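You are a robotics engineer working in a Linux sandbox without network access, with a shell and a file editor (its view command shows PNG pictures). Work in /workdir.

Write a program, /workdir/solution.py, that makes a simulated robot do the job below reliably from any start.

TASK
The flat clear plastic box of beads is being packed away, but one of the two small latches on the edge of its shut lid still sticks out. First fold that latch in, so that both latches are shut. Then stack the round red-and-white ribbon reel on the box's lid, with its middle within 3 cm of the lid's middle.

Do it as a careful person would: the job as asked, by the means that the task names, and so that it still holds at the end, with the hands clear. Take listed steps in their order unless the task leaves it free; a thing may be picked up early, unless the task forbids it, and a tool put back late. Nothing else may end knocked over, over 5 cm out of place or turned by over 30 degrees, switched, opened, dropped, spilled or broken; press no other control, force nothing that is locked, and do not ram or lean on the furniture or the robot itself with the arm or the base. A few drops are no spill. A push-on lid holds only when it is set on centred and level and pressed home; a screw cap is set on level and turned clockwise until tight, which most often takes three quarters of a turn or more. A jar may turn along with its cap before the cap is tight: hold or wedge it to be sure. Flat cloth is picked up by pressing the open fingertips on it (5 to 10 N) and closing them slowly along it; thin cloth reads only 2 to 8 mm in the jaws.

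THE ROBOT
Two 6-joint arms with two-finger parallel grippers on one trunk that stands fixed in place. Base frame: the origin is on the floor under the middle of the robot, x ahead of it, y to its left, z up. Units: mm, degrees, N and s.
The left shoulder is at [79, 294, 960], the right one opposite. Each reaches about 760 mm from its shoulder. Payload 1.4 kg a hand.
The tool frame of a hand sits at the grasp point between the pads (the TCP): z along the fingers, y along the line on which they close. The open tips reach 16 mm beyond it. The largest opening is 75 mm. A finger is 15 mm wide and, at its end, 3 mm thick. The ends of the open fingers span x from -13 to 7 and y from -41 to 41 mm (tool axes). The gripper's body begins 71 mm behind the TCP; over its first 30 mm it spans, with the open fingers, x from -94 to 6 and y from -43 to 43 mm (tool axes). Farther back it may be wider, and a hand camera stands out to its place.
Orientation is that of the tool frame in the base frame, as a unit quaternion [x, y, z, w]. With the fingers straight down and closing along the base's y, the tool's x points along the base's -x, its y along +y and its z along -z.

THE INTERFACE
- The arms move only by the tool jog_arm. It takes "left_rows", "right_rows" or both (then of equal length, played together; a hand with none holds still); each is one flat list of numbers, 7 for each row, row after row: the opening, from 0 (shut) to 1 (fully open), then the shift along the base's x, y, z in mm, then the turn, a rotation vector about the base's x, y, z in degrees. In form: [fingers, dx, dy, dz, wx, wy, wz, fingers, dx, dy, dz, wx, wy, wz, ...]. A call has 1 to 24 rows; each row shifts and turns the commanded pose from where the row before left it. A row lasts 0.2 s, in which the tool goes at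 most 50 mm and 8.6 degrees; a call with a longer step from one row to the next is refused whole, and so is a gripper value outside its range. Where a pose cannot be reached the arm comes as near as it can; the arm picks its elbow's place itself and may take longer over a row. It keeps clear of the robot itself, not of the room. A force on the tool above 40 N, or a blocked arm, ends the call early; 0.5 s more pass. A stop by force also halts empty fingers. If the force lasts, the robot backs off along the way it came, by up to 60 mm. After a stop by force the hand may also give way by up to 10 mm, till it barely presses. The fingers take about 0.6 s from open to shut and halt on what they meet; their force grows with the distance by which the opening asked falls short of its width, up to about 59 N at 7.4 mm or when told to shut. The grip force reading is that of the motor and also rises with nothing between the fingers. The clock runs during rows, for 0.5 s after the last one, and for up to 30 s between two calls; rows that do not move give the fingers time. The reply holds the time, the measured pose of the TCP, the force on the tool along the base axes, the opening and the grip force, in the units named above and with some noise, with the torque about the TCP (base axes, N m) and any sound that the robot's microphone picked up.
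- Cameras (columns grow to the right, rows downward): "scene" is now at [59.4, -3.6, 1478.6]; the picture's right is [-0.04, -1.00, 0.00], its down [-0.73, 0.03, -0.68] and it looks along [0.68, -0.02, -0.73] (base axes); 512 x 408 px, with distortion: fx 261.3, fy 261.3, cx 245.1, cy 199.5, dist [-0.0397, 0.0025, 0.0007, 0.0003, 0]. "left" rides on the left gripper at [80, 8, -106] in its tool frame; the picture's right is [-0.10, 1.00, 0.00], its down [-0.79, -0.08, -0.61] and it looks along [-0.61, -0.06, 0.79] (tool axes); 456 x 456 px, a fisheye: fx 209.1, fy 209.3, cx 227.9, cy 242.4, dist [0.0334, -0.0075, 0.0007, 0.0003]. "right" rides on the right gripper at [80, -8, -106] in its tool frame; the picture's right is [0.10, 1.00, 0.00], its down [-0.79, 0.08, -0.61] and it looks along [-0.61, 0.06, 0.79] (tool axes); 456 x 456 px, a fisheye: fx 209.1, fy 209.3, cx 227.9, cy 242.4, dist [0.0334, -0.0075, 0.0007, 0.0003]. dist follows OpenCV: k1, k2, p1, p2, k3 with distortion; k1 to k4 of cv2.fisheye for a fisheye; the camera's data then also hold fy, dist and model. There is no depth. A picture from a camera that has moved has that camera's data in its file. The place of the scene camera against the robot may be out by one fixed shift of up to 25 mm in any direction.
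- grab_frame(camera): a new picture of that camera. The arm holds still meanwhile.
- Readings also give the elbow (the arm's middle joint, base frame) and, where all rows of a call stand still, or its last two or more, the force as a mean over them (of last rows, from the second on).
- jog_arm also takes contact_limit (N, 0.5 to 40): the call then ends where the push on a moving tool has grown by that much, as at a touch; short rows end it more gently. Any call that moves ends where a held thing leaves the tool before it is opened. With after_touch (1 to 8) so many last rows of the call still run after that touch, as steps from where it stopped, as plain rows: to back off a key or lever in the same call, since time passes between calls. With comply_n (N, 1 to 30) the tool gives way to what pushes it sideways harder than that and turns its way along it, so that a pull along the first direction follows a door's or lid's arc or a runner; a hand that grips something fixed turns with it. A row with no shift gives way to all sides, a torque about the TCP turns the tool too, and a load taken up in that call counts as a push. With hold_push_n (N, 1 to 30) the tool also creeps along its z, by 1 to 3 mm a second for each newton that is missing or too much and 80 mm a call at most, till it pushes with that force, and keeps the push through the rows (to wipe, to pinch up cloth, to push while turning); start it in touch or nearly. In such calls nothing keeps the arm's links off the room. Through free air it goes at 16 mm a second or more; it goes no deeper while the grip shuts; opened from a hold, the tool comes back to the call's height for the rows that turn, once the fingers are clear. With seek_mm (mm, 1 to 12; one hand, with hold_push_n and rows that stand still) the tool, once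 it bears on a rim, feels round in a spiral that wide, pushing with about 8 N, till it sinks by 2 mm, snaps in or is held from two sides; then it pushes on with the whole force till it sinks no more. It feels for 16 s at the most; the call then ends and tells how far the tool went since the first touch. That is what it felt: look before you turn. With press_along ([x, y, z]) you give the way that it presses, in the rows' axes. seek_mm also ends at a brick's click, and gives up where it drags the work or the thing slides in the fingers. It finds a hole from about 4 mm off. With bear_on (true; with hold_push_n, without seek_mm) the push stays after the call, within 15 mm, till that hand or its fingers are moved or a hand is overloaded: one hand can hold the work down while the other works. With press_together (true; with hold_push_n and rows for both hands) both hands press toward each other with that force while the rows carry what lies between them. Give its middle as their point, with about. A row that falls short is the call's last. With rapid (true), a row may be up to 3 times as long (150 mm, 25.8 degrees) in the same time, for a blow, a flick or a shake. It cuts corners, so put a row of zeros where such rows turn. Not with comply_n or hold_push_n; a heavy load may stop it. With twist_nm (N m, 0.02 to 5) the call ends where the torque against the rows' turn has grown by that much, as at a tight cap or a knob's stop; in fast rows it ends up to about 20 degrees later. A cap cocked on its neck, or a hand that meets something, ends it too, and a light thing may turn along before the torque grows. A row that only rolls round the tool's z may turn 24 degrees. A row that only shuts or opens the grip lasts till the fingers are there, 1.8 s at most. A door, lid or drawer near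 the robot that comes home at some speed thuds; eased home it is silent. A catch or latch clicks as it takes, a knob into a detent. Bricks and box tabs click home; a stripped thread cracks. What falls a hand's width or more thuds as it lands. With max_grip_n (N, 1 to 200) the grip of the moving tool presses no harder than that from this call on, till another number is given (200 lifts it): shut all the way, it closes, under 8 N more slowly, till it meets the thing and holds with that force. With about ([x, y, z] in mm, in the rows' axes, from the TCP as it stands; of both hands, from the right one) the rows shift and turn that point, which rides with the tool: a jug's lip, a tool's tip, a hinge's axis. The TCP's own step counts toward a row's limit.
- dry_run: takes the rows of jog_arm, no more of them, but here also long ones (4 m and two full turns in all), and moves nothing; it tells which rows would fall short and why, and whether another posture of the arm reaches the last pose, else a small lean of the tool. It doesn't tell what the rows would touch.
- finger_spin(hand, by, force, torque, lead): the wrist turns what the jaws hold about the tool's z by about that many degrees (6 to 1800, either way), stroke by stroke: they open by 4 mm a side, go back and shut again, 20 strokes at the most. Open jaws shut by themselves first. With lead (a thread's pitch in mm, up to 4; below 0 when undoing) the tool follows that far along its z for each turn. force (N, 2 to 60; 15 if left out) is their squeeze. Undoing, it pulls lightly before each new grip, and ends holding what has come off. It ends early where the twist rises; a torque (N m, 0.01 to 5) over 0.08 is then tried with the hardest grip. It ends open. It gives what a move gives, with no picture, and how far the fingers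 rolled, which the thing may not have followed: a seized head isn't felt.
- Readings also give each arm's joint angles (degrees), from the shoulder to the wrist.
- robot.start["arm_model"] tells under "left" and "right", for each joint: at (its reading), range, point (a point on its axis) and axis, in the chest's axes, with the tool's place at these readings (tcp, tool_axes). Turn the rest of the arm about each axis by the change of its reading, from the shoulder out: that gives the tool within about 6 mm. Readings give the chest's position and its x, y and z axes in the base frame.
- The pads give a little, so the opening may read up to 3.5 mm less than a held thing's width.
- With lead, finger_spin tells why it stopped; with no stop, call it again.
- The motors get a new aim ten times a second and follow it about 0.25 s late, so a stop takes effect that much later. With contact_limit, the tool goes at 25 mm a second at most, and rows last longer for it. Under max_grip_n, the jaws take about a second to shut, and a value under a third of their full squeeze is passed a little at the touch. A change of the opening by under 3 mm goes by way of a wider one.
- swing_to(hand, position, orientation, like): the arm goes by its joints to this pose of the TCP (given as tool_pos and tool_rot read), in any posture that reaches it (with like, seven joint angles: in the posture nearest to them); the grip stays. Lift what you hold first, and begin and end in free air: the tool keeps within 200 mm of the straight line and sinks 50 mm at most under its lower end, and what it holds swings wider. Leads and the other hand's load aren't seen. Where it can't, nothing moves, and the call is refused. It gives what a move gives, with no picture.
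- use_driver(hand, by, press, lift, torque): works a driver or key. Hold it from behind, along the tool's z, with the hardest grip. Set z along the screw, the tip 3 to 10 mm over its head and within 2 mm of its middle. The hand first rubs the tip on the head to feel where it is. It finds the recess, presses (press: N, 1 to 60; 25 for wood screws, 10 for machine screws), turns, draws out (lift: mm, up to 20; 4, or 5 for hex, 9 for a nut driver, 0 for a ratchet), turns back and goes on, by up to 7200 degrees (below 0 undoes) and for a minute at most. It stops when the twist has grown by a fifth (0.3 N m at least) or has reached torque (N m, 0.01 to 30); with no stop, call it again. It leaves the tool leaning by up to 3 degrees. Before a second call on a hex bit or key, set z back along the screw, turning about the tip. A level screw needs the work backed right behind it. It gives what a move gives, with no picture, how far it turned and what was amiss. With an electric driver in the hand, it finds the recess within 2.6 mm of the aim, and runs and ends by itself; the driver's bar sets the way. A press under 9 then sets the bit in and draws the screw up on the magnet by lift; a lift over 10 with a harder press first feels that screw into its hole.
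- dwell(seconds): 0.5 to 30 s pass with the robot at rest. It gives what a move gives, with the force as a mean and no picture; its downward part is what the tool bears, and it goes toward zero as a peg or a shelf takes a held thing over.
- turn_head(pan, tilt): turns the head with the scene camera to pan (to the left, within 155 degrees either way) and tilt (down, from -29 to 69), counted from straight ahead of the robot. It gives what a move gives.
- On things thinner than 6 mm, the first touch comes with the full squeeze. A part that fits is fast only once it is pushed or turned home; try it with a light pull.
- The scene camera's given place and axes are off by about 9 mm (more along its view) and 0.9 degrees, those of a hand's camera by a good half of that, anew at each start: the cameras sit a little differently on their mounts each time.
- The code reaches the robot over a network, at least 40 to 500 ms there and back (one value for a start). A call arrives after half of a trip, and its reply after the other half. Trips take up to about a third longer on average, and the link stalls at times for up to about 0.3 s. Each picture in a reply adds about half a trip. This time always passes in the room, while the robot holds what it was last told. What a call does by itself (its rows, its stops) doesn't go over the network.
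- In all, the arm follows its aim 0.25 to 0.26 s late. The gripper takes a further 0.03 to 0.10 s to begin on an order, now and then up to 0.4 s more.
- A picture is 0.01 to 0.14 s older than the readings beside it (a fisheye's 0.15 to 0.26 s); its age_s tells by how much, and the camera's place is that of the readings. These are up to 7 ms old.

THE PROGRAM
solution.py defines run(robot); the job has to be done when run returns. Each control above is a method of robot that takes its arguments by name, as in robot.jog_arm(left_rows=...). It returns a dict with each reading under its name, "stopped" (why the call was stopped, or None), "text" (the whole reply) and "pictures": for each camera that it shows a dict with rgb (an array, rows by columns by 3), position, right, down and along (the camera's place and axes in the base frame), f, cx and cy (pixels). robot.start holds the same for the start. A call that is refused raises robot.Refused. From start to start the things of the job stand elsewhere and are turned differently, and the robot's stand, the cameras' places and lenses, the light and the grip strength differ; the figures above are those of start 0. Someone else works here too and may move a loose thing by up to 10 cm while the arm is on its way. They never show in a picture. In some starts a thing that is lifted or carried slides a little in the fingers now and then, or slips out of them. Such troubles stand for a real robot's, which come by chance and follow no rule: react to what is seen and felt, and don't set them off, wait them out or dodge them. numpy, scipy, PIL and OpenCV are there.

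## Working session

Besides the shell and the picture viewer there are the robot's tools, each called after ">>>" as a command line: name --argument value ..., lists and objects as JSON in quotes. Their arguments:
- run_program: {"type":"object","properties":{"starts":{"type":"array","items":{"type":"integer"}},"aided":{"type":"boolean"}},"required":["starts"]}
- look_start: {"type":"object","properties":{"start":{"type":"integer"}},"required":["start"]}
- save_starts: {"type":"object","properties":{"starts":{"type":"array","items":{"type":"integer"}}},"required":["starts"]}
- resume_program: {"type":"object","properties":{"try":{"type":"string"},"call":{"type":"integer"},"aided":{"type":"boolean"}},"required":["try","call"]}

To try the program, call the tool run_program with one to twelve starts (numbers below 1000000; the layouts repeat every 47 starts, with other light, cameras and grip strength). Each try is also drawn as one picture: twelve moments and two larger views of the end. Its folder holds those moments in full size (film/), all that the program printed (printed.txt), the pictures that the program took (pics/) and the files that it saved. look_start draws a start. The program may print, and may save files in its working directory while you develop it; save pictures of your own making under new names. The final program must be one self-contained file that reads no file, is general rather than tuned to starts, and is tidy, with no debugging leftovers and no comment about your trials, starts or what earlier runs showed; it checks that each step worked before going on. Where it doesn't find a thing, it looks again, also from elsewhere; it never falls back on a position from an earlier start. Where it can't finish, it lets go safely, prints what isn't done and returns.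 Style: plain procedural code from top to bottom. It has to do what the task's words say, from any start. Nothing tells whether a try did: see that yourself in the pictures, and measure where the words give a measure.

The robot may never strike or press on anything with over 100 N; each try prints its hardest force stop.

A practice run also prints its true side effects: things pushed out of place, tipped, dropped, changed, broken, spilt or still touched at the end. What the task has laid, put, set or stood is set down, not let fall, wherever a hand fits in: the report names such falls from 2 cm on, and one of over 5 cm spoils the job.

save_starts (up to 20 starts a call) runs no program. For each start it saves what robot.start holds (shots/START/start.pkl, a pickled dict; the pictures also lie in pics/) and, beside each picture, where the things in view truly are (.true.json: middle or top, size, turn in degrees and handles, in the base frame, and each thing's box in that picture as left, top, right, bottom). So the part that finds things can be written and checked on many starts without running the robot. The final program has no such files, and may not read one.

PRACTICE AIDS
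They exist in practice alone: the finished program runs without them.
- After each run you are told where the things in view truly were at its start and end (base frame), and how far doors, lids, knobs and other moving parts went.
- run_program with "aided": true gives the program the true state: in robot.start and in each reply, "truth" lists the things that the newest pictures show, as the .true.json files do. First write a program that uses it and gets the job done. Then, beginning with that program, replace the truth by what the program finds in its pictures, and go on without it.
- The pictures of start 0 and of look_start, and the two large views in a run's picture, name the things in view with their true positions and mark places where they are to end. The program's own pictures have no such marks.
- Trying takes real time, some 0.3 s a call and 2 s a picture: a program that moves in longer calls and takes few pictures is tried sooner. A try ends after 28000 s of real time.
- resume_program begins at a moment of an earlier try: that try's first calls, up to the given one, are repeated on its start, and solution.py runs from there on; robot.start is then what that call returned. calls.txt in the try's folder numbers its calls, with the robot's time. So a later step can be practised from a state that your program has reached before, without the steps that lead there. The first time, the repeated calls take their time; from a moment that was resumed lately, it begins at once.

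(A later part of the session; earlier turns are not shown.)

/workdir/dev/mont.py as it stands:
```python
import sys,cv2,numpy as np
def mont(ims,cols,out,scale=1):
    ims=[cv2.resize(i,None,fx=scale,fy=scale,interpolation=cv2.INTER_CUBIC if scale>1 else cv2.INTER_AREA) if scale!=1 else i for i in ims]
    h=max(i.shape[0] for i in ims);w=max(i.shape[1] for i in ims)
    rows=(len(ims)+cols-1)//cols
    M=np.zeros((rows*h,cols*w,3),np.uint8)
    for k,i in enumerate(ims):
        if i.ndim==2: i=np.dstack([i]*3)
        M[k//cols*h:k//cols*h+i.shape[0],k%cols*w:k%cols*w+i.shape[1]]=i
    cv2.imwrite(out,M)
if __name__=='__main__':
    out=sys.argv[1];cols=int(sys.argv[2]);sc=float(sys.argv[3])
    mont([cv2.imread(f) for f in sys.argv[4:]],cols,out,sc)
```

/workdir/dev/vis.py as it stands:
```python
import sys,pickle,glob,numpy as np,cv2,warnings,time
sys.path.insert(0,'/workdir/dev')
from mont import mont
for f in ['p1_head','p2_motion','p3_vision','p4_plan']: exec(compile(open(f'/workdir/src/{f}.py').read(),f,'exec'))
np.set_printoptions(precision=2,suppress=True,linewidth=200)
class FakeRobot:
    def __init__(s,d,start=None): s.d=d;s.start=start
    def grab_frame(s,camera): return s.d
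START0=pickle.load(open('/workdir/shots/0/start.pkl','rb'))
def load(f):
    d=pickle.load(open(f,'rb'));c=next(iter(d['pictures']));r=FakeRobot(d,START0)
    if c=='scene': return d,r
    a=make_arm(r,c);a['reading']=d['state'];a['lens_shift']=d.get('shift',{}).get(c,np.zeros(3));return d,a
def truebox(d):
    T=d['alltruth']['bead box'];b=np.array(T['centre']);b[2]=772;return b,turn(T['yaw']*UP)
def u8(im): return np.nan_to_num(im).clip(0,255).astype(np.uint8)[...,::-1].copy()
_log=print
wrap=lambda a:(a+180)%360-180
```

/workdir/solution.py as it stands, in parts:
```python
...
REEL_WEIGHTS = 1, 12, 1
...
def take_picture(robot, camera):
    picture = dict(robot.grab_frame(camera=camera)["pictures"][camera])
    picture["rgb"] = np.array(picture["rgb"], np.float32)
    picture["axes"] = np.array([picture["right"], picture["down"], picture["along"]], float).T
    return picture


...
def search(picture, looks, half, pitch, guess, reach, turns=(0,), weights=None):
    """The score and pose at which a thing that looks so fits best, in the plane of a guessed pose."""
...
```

>>> run_program --starts '[3050,3052,3053,3037,3038,3042,3051,3054,3075,3068,3058,3065]'

```text
start 3050: the program ran to its end; ended at 107 s after 53 calls; force stops 0; side effects: none; picture: runs/048_start3050/film.png
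truly, at the start (base frame, mm): ribbon reel middle [422.0, -102.0, 758.0], turned -61.0 degrees; bead box middle [620.0, 152.0, 760.0], turned 118.0 degrees; right bead box latch middle [538.0, 165.0, 767.0], turned to -0.0 degrees (shut 0.0, open 70.0); bead box lid middle [620.0, 152.0, 772.0], turned to -0.0 degrees (shut 0.0, open 184.0); tailor's chalk middle [661.0, -368.0, 753.0], turned -70.0 degrees; index card middle [680.0, 350.0, 751.0], turned -85.0 degrees
truly, at the end (base frame, mm): left bead box latch middle [585.0, 76.0, 767.0], turned to -0.0 degrees (shut 0.0, open 70.0); ribbon reel middle [629.0, 153.0, 781.0], turned -54.0 degrees; bead box middle [620.0, 152.0, 760.0], turned 118.0 degrees; right bead box latch middle [538.0, 165.0, 767.0], turned to -0.0 degrees (shut 0.0, open 70.0); tailor's chalk middle [661.0, -368.0, 753.0], turned -70.0 degrees; index card middle [680.0, 350.0, 751.0], turned -85.0 degrees; bead box lid middle [620.0, 152.0, 772.0], turned to -0.0 degrees (shut 0.0, open 184.0)
truly, parts that move: right bead box latch turns from 0 (shut) to 70 (open) degrees: -0 at the start, -0 to -0 on the way, -0 at the end; bead box lid turns from 0 (shut) to 184 (open) degrees: -0 at the start, -0 to -0 on the way, -0 at the end; left bead box latch turns from 0 (shut) to 70 (open) degrees: 70 at the start, 0 to 70 on the way, -0 at the end; glue pot switch turns from 12 (shut) to -12 (open) degrees: 12 at the start, 12 to 12 on the way, 12 at the end; felt flower turns from 0 (shut) to 55 (open) degrees: 0.2 at the start, 0.2 to 0.2 on the way, 0.2 at the end; felt flower turns from 0 (shut) to 55 (open) degrees: 0.2 at the start, 0.2 to 0.2 on the way, 0.2 at the end; felt flower turns from 0 (shut) to 55 (open) degrees: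 0 at the start, 0 to 0 on the way, 0 at the end

start 3052: the program ran to its end; ended at 173 s after 78 calls; force stops 0; side effects: none; picture: runs/048_start3052/film.png
truly, at the start (base frame, mm): ribbon reel middle [688.0, -201.0, 758.0], turned -19.0 degrees; bead box middle [670.0, 96.0, 760.0], turned -6.0 degrees; bead box lid middle [670.0, 95.0, 772.0], turned to -0.0 degrees (shut 0.0, open 184.0)
truly, at the end (base frame, mm): left bead box latch middle [626.0, 166.0, 767.0], turned to -0.0 degrees (shut 0.0, open 70.0); ribbon reel middle [674.0, 92.0, 781.0], turned 5.0 degrees; bead box middle [670.0, 96.0, 760.0], turned -6.0 degrees; elastic cord hank middle [597.0, 144.0, 755.0], turned 19.0 degrees
truly, parts that move: bead box lid turns from 0 (shut) to 184 (open) degrees: -0 at the start, -0 to -0 on the way, -0 at the end; left bead box latch turns from 0 (shut) to 70 (open) degrees: 70 at the start, -0 to 70 on the way, -0 at the end; right bead box latch turns from 0 (shut) to 70 (open) degrees: -0 at the start, -0 to -0 on the way, -0 at the end; die press lever turns from 0 (shut) to 36 (open) degrees: -0 at the start, -0 to -0 on the way, -0 at the end; kitchen scale tare button slides from 0 (shut) to 2 (open) mm: -0 at the start, -0 to -0 on the way, -0 at the end; felt flower turns from 0 (shut) to 55 (open) degrees: 0.2 at the start, 0.2 to 0.2 on the way, 0.2 at the end; felt flower turns from 0 (shut) to 55 (open) degrees: 0 at the start, 0 to 0 on the way, 0 at the end; felt flower turns from 0 (shut) to 55 (open) degrees: 0.2 at the start, 0.2 to 0.2 on the way, 0.2 at the end

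start 3053: the program ran to its end; ended at 147 s after 67 calls; force stops 0; side effects: none; picture: runs/048_start3053/film.png
truly, at the start (base frame, mm): ribbon reel middle [395.0, -96.0, 758.0], turned -109.0 degrees; bead box middle [615.0, 163.0, 760.0], turned -53.0 degrees; bead box lid middle [615.0, 162.0, 772.0], turned to -0.0 degrees (shut 0.0, open 184.0); index card middle [680.0, 350.0, 751.0], turned -85.0 degrees
truly, at the end (base frame, mm): left bead box latch middle [618.0, 231.0, 767.0], turned to -0.0 degrees (shut 0.0, open 70.0); ribbon reel middle [605.0, 144.0, 781.0], turned -51.0 degrees; bead box middle [605.0, 149.0, 760.0], turned -47.0 degrees; elastic cord hank middle [582.0, 234.0, 755.0], turned -22.0 degrees; tailor's chalk middle [661.0, -368.0, 753.0], turned -70.0 degrees; index card middle [680.0, 350.0, 751.0], turned -85.0 degrees; bead box lid middle [604.0, 149.0, 772.0], turned to -0.0 degrees (shut 0.0, open 184.0)
truly, parts that move: bead box lid turns from 0 (shut) to 184 (open) degrees: -0 at the start, -0 to -0 on the way, -0 at the end; winder crank turns from 0 (shut) to 360 (open) degrees: 0 at the start, 0 to 0 on the way, 0 at the end; felt flower turns from 0 (shut) to 55 (open) degrees: 0.2 at the start, 0.2 to 0.2 on the way, 0.2 at the end; left bead box latch turns from 0 (shut) to 70 (open) degrees: 70 at the start, -0 to 70 on the way, -0 at the end; right bead box latch turns from 0 (shut) to 70 (open) degrees: -0 at the start, -0 to -0 on the way, -0 at the end; glue pot switch turns from 12 (shut) to -12 (open) degrees: 12 at the start, 12 to 12 on the way, 12 at the end; kitchen scale tare button slides from 0 (shut) to 2 (open) mm: -0 at the start, -0 to -0 on the way, -0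 at the end; felt flower turns from 0 (shut) to 55 (open) degrees: 0.2 at the start, 0.2 to 0.2 on the way, 0.2 at the end

start 3037: the program ran to its end; ended at 165 s after 73 calls; force stops 0; side effects: none; picture: runs/048_start3037/film.png
truly, at the start (base frame, mm): ribbon reel middle [723.0, -195.0, 758.0], turned -12.0 degrees; bead box middle [540.0, 165.0, 760.0], turned -132.0 degrees; bead box lid middle [539.0, 166.0, 772.0], turned to -0.0 degrees (shut 0.0, open 184.0)
truly, at the end (base frame, mm): left bead box latch middle [630.0, 168.0, 767.0], turned to -0.0 degrees (shut 0.0, open 70.0); ribbon reel middle [550.0, 184.0, 781.0], turned 26.0 degrees; bead box middle [547.0, 174.0, 760.0], turned -132.0 degrees; bead box lid middle [547.0, 175.0, 772.0], turned to -0.0 degrees (shut 0.0, open 184.0); elastic cord hank middle [630.0, 205.0, 755.0], turned -107.0 degrees
truly, parts that move: bead box lid turns from 0 (shut) to 184 (open) degrees: -0 at the start, -0 to 0.2 on the way, -0 at the end; left bead box latch turns from 0 (shut) to 70 (open) degrees: 70 at the start, -0 to 70 on the way, -0 at the end; right bead box latch turns from 0 (shut) to 70 (open) degrees: -0 at the start, -0 to -0 on the way, -0 at the end; kitchen scale tare button slides from 0 (shut) to 2 (open) mm: -0 at the start, -0 to -0 on the way, -0 at the end; felt flower turns from 0 (shut) to 55 (open) degrees: 0.2 at the start, 0.2 to 0.2 on the way, 0.2 at the end

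start 3038: the program ran to its end; ended at 206 s after 88 calls; force stops 0; side effects: none; picture: runs/048_start3038/film.png
truly, at the start (base frame, mm): ribbon reel middle [638.0, -66.0, 758.0], turned 100.0 degrees; bead box middle [608.0, 170.0, 760.0], turned -148.0 degrees; bead box lid middle [608.0, 170.0, 772.0], turned to -0.0 degrees (shut 0.0, open 184.0)
truly, at the end (base frame, mm): ribbon reel middle [621.0, 174.0, 781.0], turned 122.0 degrees; bead box middle [619.0, 173.0, 760.0], turned -154.0 degrees; bead box lid middle [618.0, 173.0, 772.0], turned to -0.0 degrees (shut 0.0, open 184.0)
truly, parts that move: bead box lid turns from 0 (shut) to 184 (open) degrees: -0 at the start, -0 to 0.2 on the way, -0 at the end; right bead box latch turns from 0 (shut) to 70 (open) degrees: -0 at the start, -0 to -0 on the way, -0 at the end; left bead box latch turns from 0 (shut) to 70 (open) degrees: 70 at the start, -0 to 70 on the way, -0 at the end; felt flower turns from 0 (shut) to 55 (open) degrees: 0.2 at the start, 0.2 to 0.2 on the way, 0.2 at the end; kitchen scale tare button slides from 0 (shut) to 2 (open) mm: -0 at the start, -0 to -0 on the way, -0 at the end; glue pot switch turns from 12 (shut) to -12 (open) degrees: 12 at the start, 12 to 12 on the way, 12 at the end; winder crank turns from 0 (shut) to 360 (open) degrees: 0 at the start, 0 to 0 on the way, 0 at the end

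start 3042: the program ran to its end; ended at 410 s after 164 calls; force stops 0; side effects: none; picture: runs/048_start3042/film.png
truly, at the start (base frame, mm): ribbon reel middle [658.0, -268.0, 758.0], turned -176.0 degrees; bead box middle [672.0, 117.0, 760.0], turned -131.0 degrees; bead box lid middle [671.0, 118.0, 772.0], turned to -0.0 degrees (shut 0.0, open 184.0)
truly, at the end (base frame, mm): ribbon reel middle [660.0, 122.0, 781.0], turned -151.0 degrees; bead box middle [659.0, 122.0, 760.0], turned -131.0 degrees; winder crank middle [603.0, 695.0, 802.0], turned to 0.0 degrees (shut 0.0, open 360.0)
truly, parts that move: bead box lid turns from 0 (shut) to 184 (open) degrees: -0 at the start, -0 to -0 on the way, -0 at the end; winder crank turns from 0 (shut) to 360 (open) degrees: 0 at the start, 0 to 0 on the way, 0 at the end; glue pot switch turns from 12 (shut) to -12 (open) degrees: 12 at the start, 12 to 12 on the way, 12 at the end; left bead box latch turns from 0 (shut) to 70 (open) degrees: 70 at the start, -0 to 70 on the way, -0 at the end; right bead box latch turns from 0 (shut) to 70 (open) degrees: -0 at the start, -0 to -0 on the way, -0 at the end; felt flower turns from 0 (shut) to 55 (open) degrees: 0.2 at the start, 0.2 to 0.2 on the way, 0.2 at the end; crackle bead turns from 0 (shut) to 55 (open) degrees: -0 at the start, -0 to -0 on the way, -0 at the end; felt flower turns from 0 (shut) to 55 (open) degrees: 0 at the start, 0 to 0 on the way, 0 at the end

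start 3051: the program ran to its end; ended at 252 s after 108 calls; force stops 0; side effects: none; picture: runs/048_start3051/film.png
truly, at the start (base frame, mm): ribbon reel middle [686.0, -134.0, 758.0], turned -66.0 degrees; bead box middle [690.0, 112.0, 760.0], turned -70.0 degrees; bead box lid middle [690.0, 112.0, 772.0], turned to -0.0 degrees (shut 0.0, open 184.0)
truly, at the end (base frame, mm): left bead box latch middle [716.0, 180.0, 767.0], turned to -0.0 degrees (shut 0.0, open 70.0); ribbon reel middle [673.0, 107.0, 781.0], turned -51.0 degrees; bead box middle [675.0, 107.0, 760.0], turned -67.0 degrees
truly, parts that move: bead box lid turns from 0 (shut) to 184 (open) degrees: -0 at the start, -0 to -0 on the way, -0 at the end; left bead box latch turns from 0 (shut) to 70 (open) degrees: 70 at the start, 0 to 70 on the way, -0 at the end; right bead box latch turns from 0 (shut) to 70 (open) degrees: -0 at the start, -0 to -0 on the way, -0 at the end; felt flower turns from 0 (shut) to 55 (open) degrees: 0.2 at the start, 0.2 to 0.2 on the way, 0.2 at the end; glue pot switch turns from 12 (shut) to -12 (open) degrees: 12 at the start, 12 to 12 on the way, 12 at the end; kitchen scale tare button slides from 0 (shut) to 2 (open) mm: -0 at the start, -0 to -0 on the way, -0 at the end; felt flower turns from 0 (shut) to 55 (open) degrees: 0.2 at the start, 0.2 to 0.2 on the way, 0.2 at the end; felt flower turns from 0 (shut) to 55 (open) degrees: 0 at the start, 0 to 0 on the way, 0 at the end

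start 3054: the program ran to its end; ended at 180 s after 76 calls; force stops 0; side effects: none; picture: runs/048_start3054/film.png
truly, at the start (base frame, mm): ribbon reel middle [706.0, -174.0, 758.0], turned 145.0 degrees; bead box middle [736.0, 71.0, 760.0], turned 91.0 degrees
truly, at the end (base frame, mm): left bead box latch middle [671.0, 20.0, 767.0], turned to -0.0 degrees (shut 0.0, open 70.0); ribbon reel middle [744.0, 69.0, 781.0], turned 164.0 degrees; bead box middle [736.0, 71.0, 760.0], turned 91.0 degrees; winder crank middle [604.0, 695.0, 802.0], turned to 0.0 degrees (shut 0.0, open 360.0)
truly, parts that move: winder crank turns from 0 (shut) to 360 (open) degrees: 0 at the start, 0 to 0 on the way, 0 at the end; left bead box latch turns from 0 (shut) to 70 (open) degrees: 70 at the start, -0 to 70 on the way, -0 at the end; right bead box latch turns from 0 (shut) to 70 (open) degrees: -0 at the start, -0 to -0 on the way, -0 at the end; bead box lid turns from 0 (shut) to 184 (open) degrees: -0 at the start, -0 to -0 on the way, -0 at the end; glue pot switch turns from 12 (shut) to -12 (open) degrees: 12 at the start, 12 to 12 on the way, 12 at the end; felt flower turns from 0 (shut) to 55 (open) degrees: 0.2 at the start, 0.2 to 0.2 on the way, 0.2 at the end; winder spool turns from 0 (shut) to 360 (open) degrees: 0 at the start, 0 to 0 on the way, 0 at the end; crackle bead turns from 0 (shut) to 55 (open) degrees: -0 at the start, -0 to -0 on the way, -0 at the end

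start 3075: the program ran to its end; ended at 111 s after 51 calls; force stops 0; side effects: none; picture: runs/048_start3075/film.png
truly, at the start (base frame, mm): ribbon reel middle [696.0, -204.0, 758.0], turned -99.0 degrees; bead box middle [728.0, -2.0, 760.0], turned 93.0 degrees; bead box lid middle [729.0, -2.0, 772.0], turned to -0.0 degrees (shut 0.0, open 184.0)
truly, at the end (base frame, mm): left bead box latch middle [665.0, -57.0, 767.0], turned to 0.0 degrees (shut 0.0, open 70.0); ribbon reel middle [717.0, -4.0, 781.0], turned -85.0 degrees; bead box middle [728.0, -2.0, 760.0], turned 93.0 degrees; winder crank middle [604.0, 695.0, 802.0], turned to 0.0 degrees (shut 0.0, open 360.0)
truly, parts that move: bead box lid turns from 0 (shut) to 184 (open) degrees: -0 at the start, -0 to -0 on the way, -0 at the end; winder crank turns from 0 (shut) to 360 (open) degrees: 0 at the start, 0 to 0 on the way, 0 at the end; left bead box latch turns from 0 (shut) to 70 (open) degrees: 70 at the start, 0 to 70 on the way, 0 at the end; right bead box latch turns from 0 (shut) to 70 (open) degrees: -0 at the start, -0 to -0 on the way, -0 at the end; felt flower turns from 0 (shut) to 55 (open) degrees: 0.2 at the start, 0.2 to 0.2 on the way, 0.2 at the end; winder spool turns from 0 (shut) to 360 (open) degrees: 0 at the start, 0 to 0 on the way, 0 at the end

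start 3068: the program ran to its end; ended at 120 s after 53 calls; force stops 0; side effects: none; picture: runs/048_start3068/film.png
truly, at the start (base frame, mm): ribbon reel middle [552.0, -130.0, 758.0], turned 94.0 degrees; bead box middle [740.0, 101.0, 760.0], turned 27.0 degrees
truly, at the end (base frame, mm): left bead box latch middle [665.0, 137.0, 767.0], turned to -0.0 degrees (shut 0.0, open 70.0); ribbon reel middle [739.0, 97.0, 781.0], turned 118.0 degrees; bead box middle [740.0, 101.0, 760.0], turned 27.0 degrees
truly, parts that move: left bead box latch turns from 0 (shut) to 70 (open) degrees: 70 at the start, 0 to 70 on the way, -0 at the end; bead box lid turns from 0 (shut) to 184 (open) degrees: -0 at the start, -0 to -0 on the way, -0 at the end; felt flower turns from 0 (shut) to 55 (open) degrees: 0.2 at the start, 0.2 to 0.2 on the way, 0.2 at the end; glue pot switch turns from 12 (shut) to -12 (open) degrees: 12 at the start, 12 to 12 on the way, 12 at the end; felt flower turns from 0 (shut) to 55 (open) degrees: 0 at the start, 0 to 0 on the way, 0 at the end; felt flower turns from 0 (shut) to 55 (open) degrees: 0.2 at the start, 0.2 to 0.2 on the way, 0.2 at the end; crackle bead turns from 0 (shut) to 55 (open) degrees: -0 at the start, -0 to -0 on the way, -0 at the end; right bead box latch turns from 0 (shut) to 70 (open) degrees: -0 at the start, -0 to -0 on the way, -0 at the end

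start 3058: the program ran to its end; ended at 90 s after 41 calls; force stops 0; side effects: none; picture: runs/048_start3058/film.png
truly, at the start (base frame, mm): ribbon reel middle [571.0, -242.0, 758.0], turned 171.0 degrees; bead box middle [442.0, -53.0, 760.0], turned -160.0 degrees; bead box lid middle [442.0, -52.0, 772.0], turned to -0.0 degrees (shut 0.0, open 184.0); tailor's chalk middle [661.0, -418.0, 753.0], turned -70.0 degrees
truly, at the end (base frame, mm): left bead box latch middle [512.0, -98.0, 767.0], turned to 0.0 degrees (shut 0.0, open 70.0); ribbon reel middle [444.0, -49.0, 781.0], turned -164.0 degrees; bead box middle [442.0, -53.0, 760.0], turned -160.0 degrees; right bead box latch middle [417.0, -132.0, 767.0], turned to -0.0 degrees (shut 0.0, open 70.0); tailor's chalk middle [661.0, -418.0, 753.0], turned -70.0 degrees; winder crank middle [554.0, 695.0, 802.0], turned to 0.0 degrees (shut 0.0, open 360.0); bead box lid middle [442.0, -52.0, 772.0], turned to -0.0 degrees (shut 0.0, open 184.0)
truly, parts that move: bead box lid turns from 0 (shut) to 184 (open) degrees: -0 at the start, -0 to -0 on the way, -0 at the end; winder crank turns from 0 (shut) to 360 (open) degrees: 0 at the start, 0 to 0 on the way, 0 at the end; left bead box latch turns from 0 (shut) to 70 (open) degrees: 70 at the start, 0 to 70 on the way, 0 at the end; right bead box latch turns from 0 (shut) to 70 (open) degrees: -0 at the start, -0 to -0 on the way, -0 at the end; kitchen scale tare button slides from 0 (shut) to 2 (open) mm: -0 at the start, -0 to -0 on the way, -0 at the end

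start 3065: the program ran to its end; ended at 79 s after 45 calls; force stops 0; side effects: none; picture: runs/048_start3065/film.png
truly, at the start (base frame, mm): ribbon reel middle [599.0, -42.0, 758.0], turned -124.0 degrees; bead box middle [687.0, 148.0, 760.0], turned 18.0 degrees
truly, at the end (base frame, mm): left bead box latch middle [618.0, 195.0, 767.0], turned to -0.0 degrees (shut 0.0, open 70.0); ribbon reel middle [692.0, 147.0, 781.0], turned -105.0 degrees; bead box middle [687.0, 148.0, 760.0], turned 18.0 degrees; tailor's chalk middle [661.0, -318.0, 753.0], turned -70.0 degrees; index card middle [680.0, 400.0, 751.0], turned -85.0 degrees; elastic cord hank middle [601.0, 164.0, 755.0], turned 43.0 degrees
truly, parts that move: left bead box latch turns from 0 (shut) to 70 (open) degrees: 70 at the start, -0 to 70 on the way, -0 at the end; bead box lid turns from 0 (shut) to 184 (open) degrees: -0 at the start, -0 to -0 on the way, -0 at the end; glue pot switch turns from 12 (shut) to -12 (open) degrees: 12 at the start, 12 to 12 on the way, 12 at the end; felt flower turns from 0 (shut) to 55 (open) degrees: 0.2 at the start, 0.2 to 0.2 on the way, 0.2 at the end; felt flower turns from 0 (shut) to 55 (open) degrees: 0 at the start, 0 to 0 on the way, 0 at the end; right bead box latch turns from 0 (shut) to 70 (open) degrees: -0 at the start, -0 to -0 on the way, -0 at the end; felt flower turns from 0 (shut) to 55 (open) degrees: 0.2 at the start, 0.2 to 0.2 on the way, 0.2 at the end; crackle bead turns from 0 (shut) to 55 (open) degrees: -0 at the start, -0 to -0 on the way, -0 at the end
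```

```bash
cd /workdir; cp solution.py dev/final_048.py; md5sum solution.py; for d in runs/048_*; do echo -n "[$(cat $d/printed.txt)]"; done; echo; sed -n '/^def reel_to_arm/,/^def behind/p;/^def stack_reel/,$p' solution.py
```

```text
79ddb70a7e27a08295a3583e694b4b17  solution.py
[][][][][][][][][][][][]
def reel_to_arm(work):
    """The way over the table from the reel to the base of the nearer arm."""
    return min((flat(arm["base"] - work["reel"][0]) for arm in work["arms"]), key=np.linalg.norm)


def slide_reel(work, shift):
    drag(work, find_reel, work["reel"], np.outer([0, 12, 20, 26, 31], unit(reel_to_arm(work))), shift, 3.5)


def behind(reel, axes, back, height):
def stack_reel(work):
    """Put the reel on the middle of the lid. Returns whether it was seen to lie there."""
    for attempt in range(14):
        miss, margin = flat(work["box"][0] - work["reel"][0]), 15 + 3 * attempt
        if work["stacked"] and (np.linalg.norm(miss) < 21 or np.linalg.norm(reel_to_arm(work)) > DRAG_REACH):
            break
        cost, arm, picking, putting, short = plan_carry(stacking_arms(work), work["reel"], work["box"], margin)
        if work["stacked"]:
            slide_reel(work, miss)
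        elif np.isfinite(cost):
            carry_reel(work, arm, picking)
        else:
            slide_reel(work, plan_slide(work, margin))
        if not survey(work):
            return False
    return work["stacked"] and np.linalg.norm(flat(work["box"][0] - work["reel"][0])) < 27


# ---------------------------------------------------------------- the job

def run(robot):
    arms = [make_arm(robot, side) for side in ("left", "right")]
    work = {"robot": robot, "arms": arms, "head": None, "head_shift": np.zeros(3),
            "touched": False, "shifted": 0j, "turned": 1 + 0j}
    shut = stacked = False
    try:
        for arm in arms:
            park(arm)
            hand_picture(arm)
        shut = shut_latch(work) and put_box_back(work)
        stacked = shut and stack_reel(work)
    except robot.Refused as refusal:
        print("The robot refused a call:", refusal)
    for arm in arms:
        if holds_reel(arm):
            move(arm, tool_pose(arm)[0] - (BOX_HEIGHT + CLEARANCE) * UP, step=8)
            let_go(arm)
        park(arm)
    if not shut:
        print("Not done: the latch is not shut.")
    if abs(work["shifted"]) > 50 or abs(np.angle(work["turned"], deg=True)) > 30:
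        print("Not done: the box is not back in its place.")
    if not stacked:
        print("Not done: the reel is not on the middle of the lid.")
```

View /workdir/runs/048_start3042/film.png

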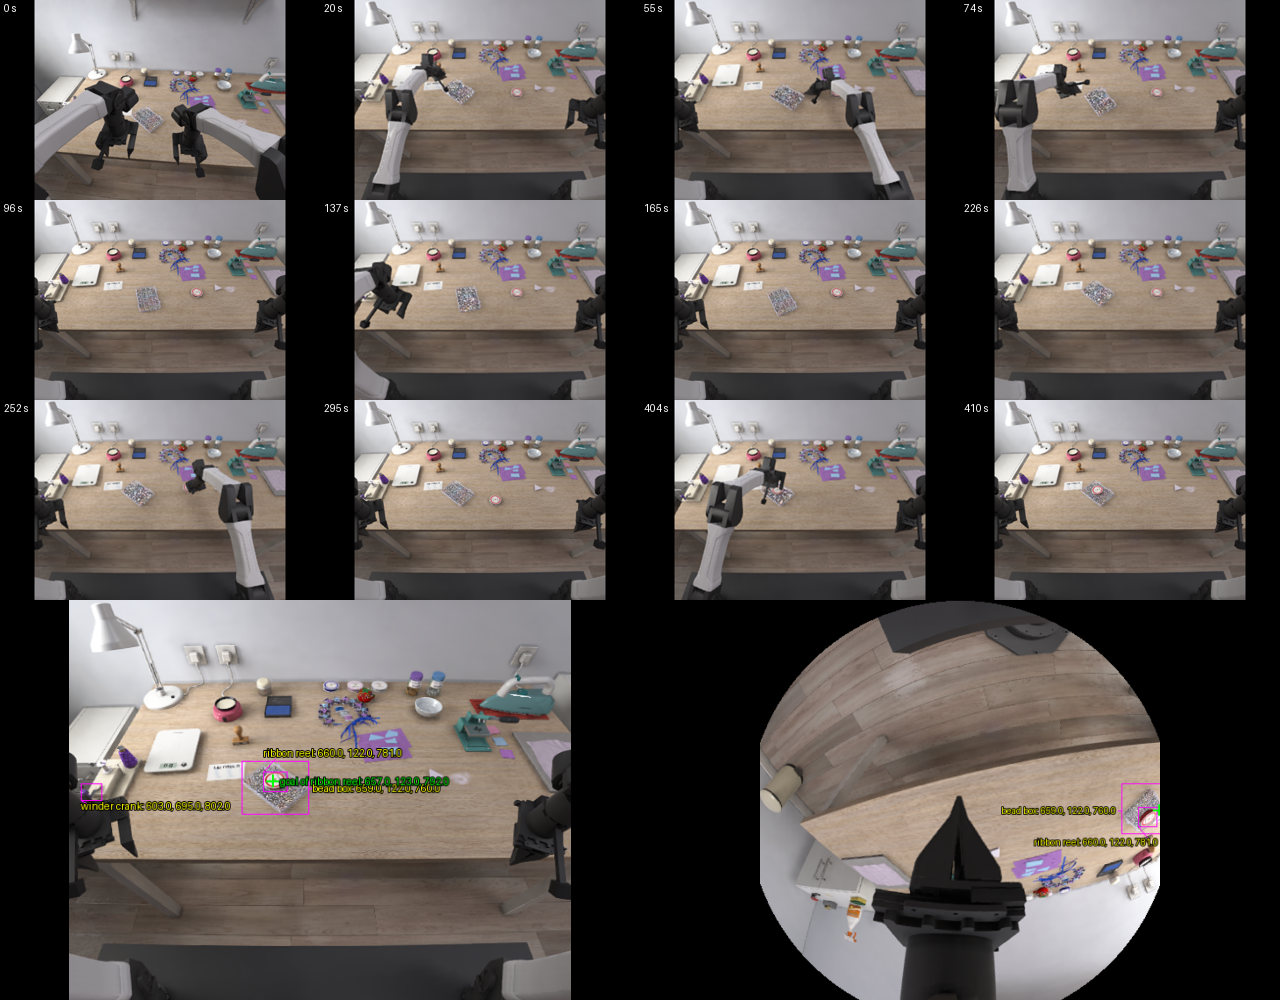

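>>> run_program --starts '[5029,47002,94004,141005,188006,235007,282009,329011,376012,423018,470024,517001]'

```text
start 5029: the program ran to its end; ended at 101 s after 47 calls; force stops 0; side effects: none; picture: runs/049_start5029/film.png
truly, at the start (base frame, mm): ribbon reel middle [664.0, -164.0, 758.0], turned 21.0 degrees; bead box middle [540.0, 129.0, 760.0], turned 146.0 degrees; right bead box latch middle [461.0, 102.0, 767.0], turned to -0.0 degrees (shut 0.0, open 70.0); bead box lid middle [540.0, 129.0, 772.0], turned to -0.0 degrees (shut 0.0, open 184.0)
truly, at the end (base frame, mm): left bead box latch middle [544.0, 46.0, 767.0], turned to 0.0 degrees (shut 0.0, open 70.0); ribbon reel middle [543.0, 133.0, 781.0], turned 49.0 degrees; bead box middle [540.0, 129.0, 760.0], turned 146.0 degrees; right bead box latch middle [461.0, 102.0, 767.0], turned to -0.0 degrees (shut 0.0, open 70.0); bead box lid middle [540.0, 129.0, 772.0], turned to -0.0 degrees (shut 0.0, open 184.0)
truly, parts that move: right bead box latch turns from 0 (shut) to 70 (open) degrees: -0 at the start, -0 to -0 on the way, -0 at the end; bead box lid turns from 0 (shut) to 184 (open) degrees: -0 at the start, -0 to -0 on the way, -0 at the end; left bead box latch turns from 0 (shut) to 70 (open) degrees: 70 at the start, 0 to 70 on the way, 0 at the end; winder crank turns from 0 (shut) to 360 (open) degrees: 0 at the start, 0 to 0 on the way, 0 at the end

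start 47002: the program ran to its end; ended at 113 s after 47 calls; force stops 0; side effects: none; picture: runs/049_start47002/film.png
truly, at the start (base frame, mm): left bead box latch middle [406.0, 121.0, 772.0], turned to 70.0 degrees (shut 0.0, open 70.0); ribbon reel middle [480.0, -111.0, 758.0], turned 126.0 degrees; bead box middle [492.0, 131.0, 760.0], turned 61.0 degrees; right bead box latch middle [459.0, 208.0, 767.0], turned to -0.0 degrees (shut 0.0, open 70.0); bead box lid middle [492.0, 131.0, 772.0], turned to -0.0 degrees (shut 0.0, open 184.0); elastic cord hank middle [418.0, 84.0, 755.0], turned 85.0 degrees; index card middle [730.0, 350.0, 751.0], turned -85.0 degrees
truly, at the end (base frame, mm): left bead box latch middle [409.0, 119.0, 767.0], turned to -0.0 degrees (shut 0.0, open 70.0); ribbon reel middle [497.0, 129.0, 781.0], turned 147.0 degrees; bead box middle [492.0, 131.0, 760.0], turned 61.0 degrees; right bead box latch middle [459.0, 208.0, 767.0], turned to -0.0 degrees (shut 0.0, open 70.0); bead box lid middle [492.0, 131.0, 772.0], turned to -0.0 degrees (shut 0.0, open 184.0); elastic cord hank middle [418.0, 84.0, 755.0], turned 85.0 degrees
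truly, parts that move: left bead box latch turns from 0 (shut) to 70 (open) degrees: 70 at the start, -0 to 70 on the way, -0 at the end; right bead box latch turns from 0 (shut) to 70 (open) degrees: -0 at the start, -0 to -0 on the way, -0 at the end; bead box lid turns from 0 (shut) to 184 (open) degrees: -0 at the start, -0 to -0 on the way, -0 at the end; kitchen scale tare button slides from 0 (shut) to 2 (open) mm: -0 at the start, -0 to -0 on the way, -0 at the end

start 94004: the program ran to its end; ended at 96 s after 43 calls; force stops 0; side effects: none; picture: runs/049_start94004/film.png
truly, at the start (base frame, mm): ribbon reel middle [632.0, -12.0, 758.0], turned 71.0 degrees; bead box middle [660.0, 164.0, 760.0], turned 52.0 degrees; bead box lid middle [661.0, 164.0, 772.0], turned to -0.0 degrees (shut 0.0, open 184.0)
truly, at the end (base frame, mm): left bead box latch middle [577.0, 166.0, 767.0], turned to -0.0 degrees (shut 0.0, open 70.0); ribbon reel middle [666.0, 161.0, 781.0], turned 87.0 degrees; bead box middle [660.0, 164.0, 760.0], turned 52.0 degrees; right bead box latch middle [639.0, 245.0, 767.0], turned to -0.0 degrees (shut 0.0, open 70.0); elastic cord hank middle [579.0, 129.0, 755.0], turned 76.0 degrees
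truly, parts that move: bead box lid turns from 0 (shut) to 184 (open) degrees: -0 at the start, -0 to -0 on the way, -0 at the end; left bead box latch turns from 0 (shut) to 70 (open) degrees: 70 at the start, -0 to 70 on the way, -0 at the end; right bead box latch turns from 0 (shut) to 70 (open) degrees: -0 at the start, -0 to -0 on the way, -0 at the end; felt flower turns from 0 (shut) to 55 (open) degrees: 0.2 at the start, 0.2 to 0.2 on the way, 0.2 at the end; felt flower turns from 0 (shut) to 55 (open) degrees: 0.2 at the start, 0.2 to 0.2 on the way, 0.2 at the end; felt flower turns from 0 (shut) to 55 (open) degrees: 0 at the start, 0 to 0 on the way, 0 at the end

start 141005: the program ran to its end; ended at 133 s after 57 calls; force stops 0; side effects: none; picture: runs/049_start141005/film.png
truly, at the start (base frame, mm): ribbon reel middle [665.0, -15.0, 758.0], turned -140.0 degrees; bead box middle [547.0, 236.0, 760.0], turned 96.0 degrees; bead box lid middle [548.0, 236.0, 772.0], turned to -0.0 degrees (shut 0.0, open 184.0)
truly, at the end (base frame, mm): left bead box latch middle [487.0, 178.0, 767.0], turned to 0.0 degrees (shut 0.0, open 70.0); ribbon reel middle [559.0, 235.0, 781.0], turned -121.0 degrees; bead box middle [547.0, 236.0, 760.0], turned 96.0 degrees; right bead box latch middle [476.0, 278.0, 767.0], turned to -0.0 degrees (shut 0.0, open 70.0); bead box lid middle [548.0, 236.0, 772.0], turned to -0.0 degrees (shut 0.0, open 184.0); elastic cord hank middle [515.0, 154.0, 755.0], turned 121.0 degrees
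truly, parts that move: bead box lid turns from 0 (shut) to 184 (open) degrees: -0 at the start, -0 to -0 on the way, -0 at the end; left bead box latch turns from 0 (shut) to 70 (open) degrees: 70 at the start, 0 to 70 on the way, 0 at the end; right bead box latch turns from 0 (shut) to 70 (open) degrees: -0 at the start, -0 to -0 on the way, -0 at the end; kitchen scale tare button slides from 0 (shut) to 2 (open) mm: -0 at the start, -0 to -0 on the way, -0 at the end

start 188006: the program ran to its end; ended at 118 s after 57 calls; force stops 0; side effects: none; picture: runs/049_start188006/film.png
truly, at the start (base frame, mm): ribbon reel middle [397.0, -139.0, 758.0], turned 158.0 degrees; bead box middle [489.0, 117.0, 760.0], turned -140.0 degrees; bead box lid middle [488.0, 117.0, 772.0], turned to -0.0 degrees (shut 0.0, open 184.0)
truly, at the end (base frame, mm): ribbon reel middle [491.0, 126.0, 781.0], turned -173.0 degrees; bead box middle [488.0, 117.0, 760.0], turned -140.0 degrees; bead box lid middle [488.0, 117.0, 772.0], turned to -0.0 degrees (shut 0.0, open 184.0); tailor's chalk middle [661.0, -368.0, 753.0], turned -70.0 degrees; index card middle [680.0, 350.0, 751.0], turned -85.0 degrees
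truly, parts that move: bead box lid turns from 0 (shut) to 184 (open) degrees: -0 at the start, -0 to -0 on the way, -0 at the end; winder crank turns from 0 (shut) to 360 (open) degrees: 0 at the start, 0 to 0 on the way, 0 at the end; right bead box latch turns from 0 (shut) to 70 (open) degrees: -0 at the start, -0 to -0 on the way, -0 at the end; left bead box latch turns from 0 (shut) to 70 (open) degrees: 70 at the start, -0 to 70 on the way, -0 at the end; felt flower turns from 0 (shut) to 55 (open) degrees: 0.2 at the start, 0.2 to 0.2 on the way, 0.2 at the end

start 235007: the program ran to its end; ended at 109 s after 44 calls; force stops 0; side effects: none; picture: runs/049_start235007/film.png
truly, at the start (base frame, mm): ribbon reel middle [497.0, -203.0, 758.0], turned 40.0 degrees; bead box middle [559.0, 149.0, 760.0], turned 159.0 degrees; bead box lid middle [559.0, 149.0, 772.0], turned to -0.0 degrees (shut 0.0, open 184.0)
truly, at the end (base frame, mm): left bead box latch middle [582.0, 69.0, 767.0], turned to 0.0 degrees (shut 0.0, open 70.0); ribbon reel middle [565.0, 159.0, 781.0], turned 65.0 degrees; bead box middle [559.0, 149.0, 760.0], turned 159.0 degrees; right bead box latch middle [488.0, 105.0, 767.0], turned to -0.0 degrees (shut 0.0, open 70.0); bead box lid middle [559.0, 149.0, 772.0], turned to -0.0 degrees (shut 0.0, open 184.0)
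truly, parts that move: bead box lid turns from 0 (shut) to 184 (open) degrees: -0 at the start, -0 to -0 on the way, -0 at the end; left bead box latch turns from 0 (shut) to 70 (open) degrees: 70 at the start, 0 to 70 on the way, 0 at the end; right bead box latch turns from 0 (shut) to 70 (open) degrees: -0 at the start, -0 to -0 on the way, -0 at the end; felt flower turns from 0 (shut) to 55 (open) degrees: 0.2 at the start, 0.2 to 0.2 on the way, 0.2 at the end; winder crank turns from 0 (shut) to 360 (open) degrees: 0 at the start, 0 to 0 on the way, 0 at the end

start 282009: the program ran to its end; ended at 96 s after 48 calls; force stops 0; side effects: none; picture: runs/049_start282009/film.png
truly, at the start (base frame, mm): ribbon reel middle [591.0, -95.0, 758.0], turned -147.0 degrees; bead box middle [662.0, 130.0, 760.0], turned -38.0 degrees; bead box lid middle [661.0, 129.0, 772.0], turned to -0.0 degrees (shut 0.0, open 184.0)
truly, at the end (base frame, mm): left bead box latch middle [662.0, 213.0, 767.0], turned to -0.0 degrees (shut 0.0, open 70.0); ribbon reel middle [662.0, 126.0, 781.0], turned -126.0 degrees; bead box middle [662.0, 130.0, 760.0], turned -38.0 degrees; elastic cord hank middle [626.0, 210.0, 755.0], turned -13.0 degrees
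truly, parts that move: bead box lid turns from 0 (shut) to 184 (open) degrees: -0 at the start, -0 to -0 on the way, -0 at the end; felt flower turns from 0 (shut) to 55 (open) degrees: 0.2 at the start, 0.2 to 0.2 on the way, 0.2 at the end; left bead box latch turns from 0 (shut) to 70 (open) degrees: 70 at the start, -0 to 70 on the way, -0 at the end; right bead box latch turns from 0 (shut) to 70 (open) degrees: -0 at the start, -0 to -0 on the way, -0 at the end; felt flower turns from 0 (shut) to 55 (open) degrees: 0.2 at the start, 0.2 to 0.2 on the way, 0.2 at the end; glue pot switch turns from 12 (shut) to -12 (open) degrees: 12 at the start, 12 to 12 on the way, 12 at the end; felt flower turns from 0 (shut) to 55 (open) degrees: 0 at the start, 0 to 0 on the way, 0 at the end; kitchen scale tare button slides from 0 (shut) to 2 (open) mm: -0 at the start, -0 to -0 on the way, -0 at the end

start 329011: the program ran to its end; ended at 90 s after 50 calls; force stops 0; side effects: none; picture: runs/049_start329011/film.png
truly, at the start (base frame, mm): ribbon reel middle [479.0, -106.0, 758.0], turned -179.0 degrees; bead box middle [666.0, 161.0, 760.0], turned 144.0 degrees; bead box lid middle [667.0, 161.0, 772.0], turned to -0.0 degrees (shut 0.0, open 184.0)
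truly, at the end (base frame, mm): left bead box latch middle [669.0, 78.0, 767.0], turned to -0.0 degrees (shut 0.0, open 70.0); ribbon reel middle [670.0, 165.0, 781.0], turned -147.0 degrees; bead box middle [666.0, 161.0, 760.0], turned 144.0 degrees; tailor's chalk middle [661.0, -368.0, 753.0], turned -70.0 degrees; index card middle [680.0, 350.0, 751.0], turned -85.0 degrees; right bead box latch middle [587.0, 136.0, 767.0], turned to -0.0 degrees (shut 0.0, open 70.0)
truly, parts that move: bead box lid turns from 0 (shut) to 184 (open) degrees: -0 at the start, -0 to 0.1 on the way, -0 at the end; winder crank turns from 0 (shut) to 360 (open) degrees: 0 at the start, 0 to 0 on the way, 0 at the end; left bead box latch turns from 0 (shut) to 70 (open) degrees: 70 at the start, -0 to 70 on the way, -0 at the end; right bead box latch turns from 0 (shut) to 70 (open) degrees: -0 at the start, -0 to -0 on the way, -0 at the end; glue pot switch turns from 12 (shut) to -12 (open) degrees: 12 at the start, 12 to 12 on the way, 12 at the end; felt flower turns from 0 (shut) to 55 (open) degrees: 0.2 at the start, 0.2 to 0.2 on the way, 0.2 at the end; felt flower turns from 0 (shut) to 55 (open) degrees: 0 at the start, 0 to 0 on the way, 0 at the end; felt flower turns from 0 (shut) to 55 (open) degrees: 0.2 at the start, 0.2 to 0.2 on the way, 0.2 at the end

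start 376012: the program ran to its end; ended at 137 s after 62 calls; force stops 0; side effects: none; picture: runs/049_start376012/film.png
truly, at the start (base frame, mm): left bead box latch middle [434.0, 76.0, 772.0], turned to 70.0 degrees (shut 0.0, open 70.0); ribbon reel middle [507.0, -287.0, 758.0], turned 47.0 degrees; bead box middle [515.0, 50.0, 760.0], turned 36.0 degrees; elastic cord hank middle [428.0, 38.0, 755.0], turned 61.0 degrees; bead box lid middle [516.0, 49.0, 772.0], turned to -0.0 degrees (shut 0.0, open 184.0); index card middle [730.0, 300.0, 751.0], turned -85.0 degrees
truly, at the end (base frame, mm): left bead box latch middle [435.0, 73.0, 767.0], turned to -0.0 degrees (shut 0.0, open 70.0); ribbon reel middle [519.0, 51.0, 781.0], turned 55.0 degrees; bead box middle [515.0, 50.0, 760.0], turned 36.0 degrees; right bead box latch middle [517.0, 133.0, 767.0], turned to -0.0 degrees (shut 0.0, open 70.0); winder crank middle [604.0, 695.0, 802.0], turned to 0.0 degrees (shut 0.0, open 360.0); elastic cord hank middle [428.0, 37.0, 755.0], turned 61.0 degrees
truly, parts that move: left bead box latch turns from 0 (shut) to 70 (open) degrees: 70 at the start, -0 to 70 on the way, -0 at the end; bead box lid turns from 0 (shut) to 184 (open) degrees: -0 at the start, -0 to -0 on the way, -0 at the end; winder crank turns from 0 (shut) to 360 (open) degrees: 0 at the start, 0 to 0 on the way, 0 at the end; right bead box latch turns from 0 (shut) to 70 (open) degrees: -0 at the start, -0 to -0 on the way, -0 at the end; kitchen scale tare button slides from 0 (shut) to 2 (open) mm: -0 at the start, -0 to -0 on the way, -0 at the end

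start 423018: the program ran to its end; ended at 93 s after 44 calls; force stops 0; side effects: none; picture: runs/049_start423018/film.png
truly, at the start (base frame, mm): ribbon reel middle [588.0, -163.0, 758.0], turned -10.0 degrees; bead box middle [590.0, 79.0, 760.0], turned 93.0 degrees; right bead box latch middle [521.0, 125.0, 767.0], turned to -0.0 degrees (shut 0.0, open 70.0); bead box lid middle [591.0, 79.0, 772.0], turned to -0.0 degrees (shut 0.0, open 184.0); tailor's chalk middle [711.0, -318.0, 753.0], turned -70.0 degrees
truly, at the end (base frame, mm): left bead box latch middle [527.0, 24.0, 767.0], turned to -0.0 degrees (shut 0.0, open 70.0); ribbon reel middle [592.0, 82.0, 781.0], turned 13.0 degrees; bead box middle [590.0, 79.0, 760.0], turned 94.0 degrees; right bead box latch middle [521.0, 125.0, 767.0], turned to -0.0 degrees (shut 0.0, open 70.0)
truly, parts that move: right bead box latch turns from 0 (shut) to 70 (open) degrees: -0 at the start, -0 to -0 on the way, -0 at the end; bead box lid turns from 0 (shut) to 184 (open) degrees: -0 at the start, -0 to -0 on the way, -0 at the end; left bead box latch turns from 0 (shut) to 70 (open) degrees: 70 at the start, -0 to 70 on the way, -0 at the end

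start 470024: the program ran to its end; ended at 151 s after 64 calls; force stops 0; side effects: none; picture: runs/049_start470024/film.png
truly, at the start (base frame, mm): left bead box latch middle [486.0, 98.0, 772.0], turned to 70.0 degrees (shut 0.0, open 70.0); ribbon reel middle [693.0, -94.0, 758.0], turned 139.0 degrees; bead box middle [567.0, 130.0, 760.0], turned 75.0 degrees; bead box lid middle [567.0, 129.0, 772.0], turned to -0.0 degrees (shut 0.0, open 184.0)
truly, at the end (base frame, mm): left bead box latch middle [490.0, 97.0, 767.0], turned to -0.0 degrees (shut 0.0, open 70.0); ribbon reel middle [574.0, 136.0, 781.0], turned 163.0 degrees; bead box middle [566.0, 129.0, 760.0], turned 75.0 degrees; right bead box latch middle [515.0, 195.0, 767.0], turned to -0.0 degrees (shut 0.0, open 70.0); bead box lid middle [567.0, 129.0, 772.0], turned to -0.0 degrees (shut 0.0, open 184.0); elastic cord hank middle [507.0, 65.0, 755.0], turned 100.0 degrees
truly, parts that move: left bead box latch turns from 0 (shut) to 70 (open) degrees: 70 at the start, -0 to 70 on the way, -0 at the end; bead box lid turns from 0 (shut) to 184 (open) degrees: -0 at the start, -0 to -0 on the way, -0 at the end; right bead box latch turns from 0 (shut) to 70 (open) degrees: -0 at the start, -0 to -0 on the way, -0 at the end

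start 517001: the program ran to its end; ended at 123 s after 57 calls; force stops 0; side effects: none; picture: runs/049_start517001/film.png
truly, at the start (base frame, mm): ribbon reel middle [726.0, 4.0, 758.0], turned -137.0 degrees; bead box middle [543.0, 149.0, 760.0], turned 131.0 degrees; bead box lid middle [544.0, 150.0, 772.0], turned to -0.0 degrees (shut 0.0, open 184.0)
truly, at the end (base frame, mm): left bead box latch middle [526.0, 68.0, 767.0], turned to -0.0 degrees (shut 0.0, open 70.0); ribbon reel middle [551.0, 152.0, 781.0], turned -137.0 degrees; bead box middle [543.0, 149.0, 760.0], turned 131.0 degrees; right bead box latch middle [460.0, 144.0, 767.0], turned to -0.0 degrees (shut 0.0, open 70.0); bead box lid middle [544.0, 150.0, 772.0], turned to -0.0 degrees (shut 0.0, open 184.0)
truly, parts that move: bead box lid turns from 0 (shut) to 184 (open) degrees: -0 at the start, -0 to -0 on the way, -0 at the end; left bead box latch turns from 0 (shut) to 70 (open) degrees: 70 at the start, -0 to 70 on the way, -0 at the end; right bead box latch turns from 0 (shut) to 70 (open) degrees: -0 at the start, -0 to -0 on the way, -0 at the end; felt flower turns from 0 (shut) to 55 (open) degrees: 0.2 at the start, 0.2 to 0.2 on the way, 0.2 at the end
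```

```bash
cd /workdir; cmp solution.py dev/final_048.py && cmp solution.py runs/049_start517001/solution.py && echo unchanged; grep -cE "_log|DEV|truth|open\(|pickle" solution.py; for d in runs/049_*; do echo -n "[$(cat $d/printed.txt)]"; done; echo; cd dev; cat > t9.py <<'EOF'
from vis import *
import json
for d in sorted(glob.glob('/workdir/runs/04[89]_*')):
    o=[];last=None;hands=''
    for f in sorted(glob.glob(d+'/pics/*.png'))[5:]:
        if 'scene' not in f: hands+=f.split('_')[-1][0];continue
        p=json.load(open(f[:-3]+'json'));p['rgb']=cv2.imread(f)[...,::-1];p['position']=np.array(p['position'])
        p=take_picture(FakeRobot({'pictures':{'scene':p}}),'scene')
        s,r=search(p,reel_looks,48,3,(np.array([400,0,766.]),np.eye(3)),520,weights=REEL_WEIGHTS)
        o.append(hands+(' = ' if last is not None and np.linalg.norm(r[0]-last)<7 else ' (%d,%d) '%tuple(r[0][:2])));last=r[0];hands=''
    print(d[23:],''.join(o))
EOF
python3 t9.py
```

```text
unchanged
0
[][][][][][][][][][][][]
3037  (703,-201) lrr = ll = lll =  = lrrrr (553,174) 
3038  (634,-66) lrr = ll = lll =  = lrrr (550,-42) llll (631,174) 
3042  (652,-273) lll = rr = ll = rr = lrr = ll = ll =  = lrr (694,-222) rrr (592,-126) rrr (508,-108) lll = llll (670,114) 
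3050  (406,-105) lll = llll (478,-84) llll (628,153) 
3051  (703,-135) llll = ll = ll = lll = ll =  = lrrr (595,-30) llll (709,111) 
3052  (694,-198) lll = lrrr (553,-162) rrr (526,-114) llll (697,96) 
3053  (385,-84) lll = ll = llll (448,-156) llll (610,153) 
3054  (676,-147) lll = lrrr (595,-66) rrr (514,-45) llll (736,96) 
3058  (541,-231) rrr = rrrrr (436,-45) 
3065  (601,-27) lll = lllll (709,165) 
3068  (541,-135) lll = lllll (736,90) lll (754,84) 
3075  (676,-189) lrr = lrrrr (718,3) 
141005  (670,6) lll = lrrr (580,30) llll (577,264) 
188006  (379,-141) lrr = llll (424,-198) rrrr (487,123) 
235007  (484,-183) lll = lrrrr (568,177) 
282009  (553,-99) lll = lllll (637,123) 
329011  (481,-90) lll = lllll (691,186) 
376012  (508,-279) lrr = lrrr (541,-201) rrrr (535,60) 
423018  (586,-150) lll = lrrrr (607,93) 
47002  (478,-102) lrr = lllll (508,141) 
470024  (709,-93) lrr = lrrr (664,-117) rrrr (607,144) 
5029  (652,-180) lll = lrrrr (553,120) 
517001  (730,9) lll = llll (616,-24) llll (571,159) 
94004  (610,-6) lll = lllll (667,171) 
```

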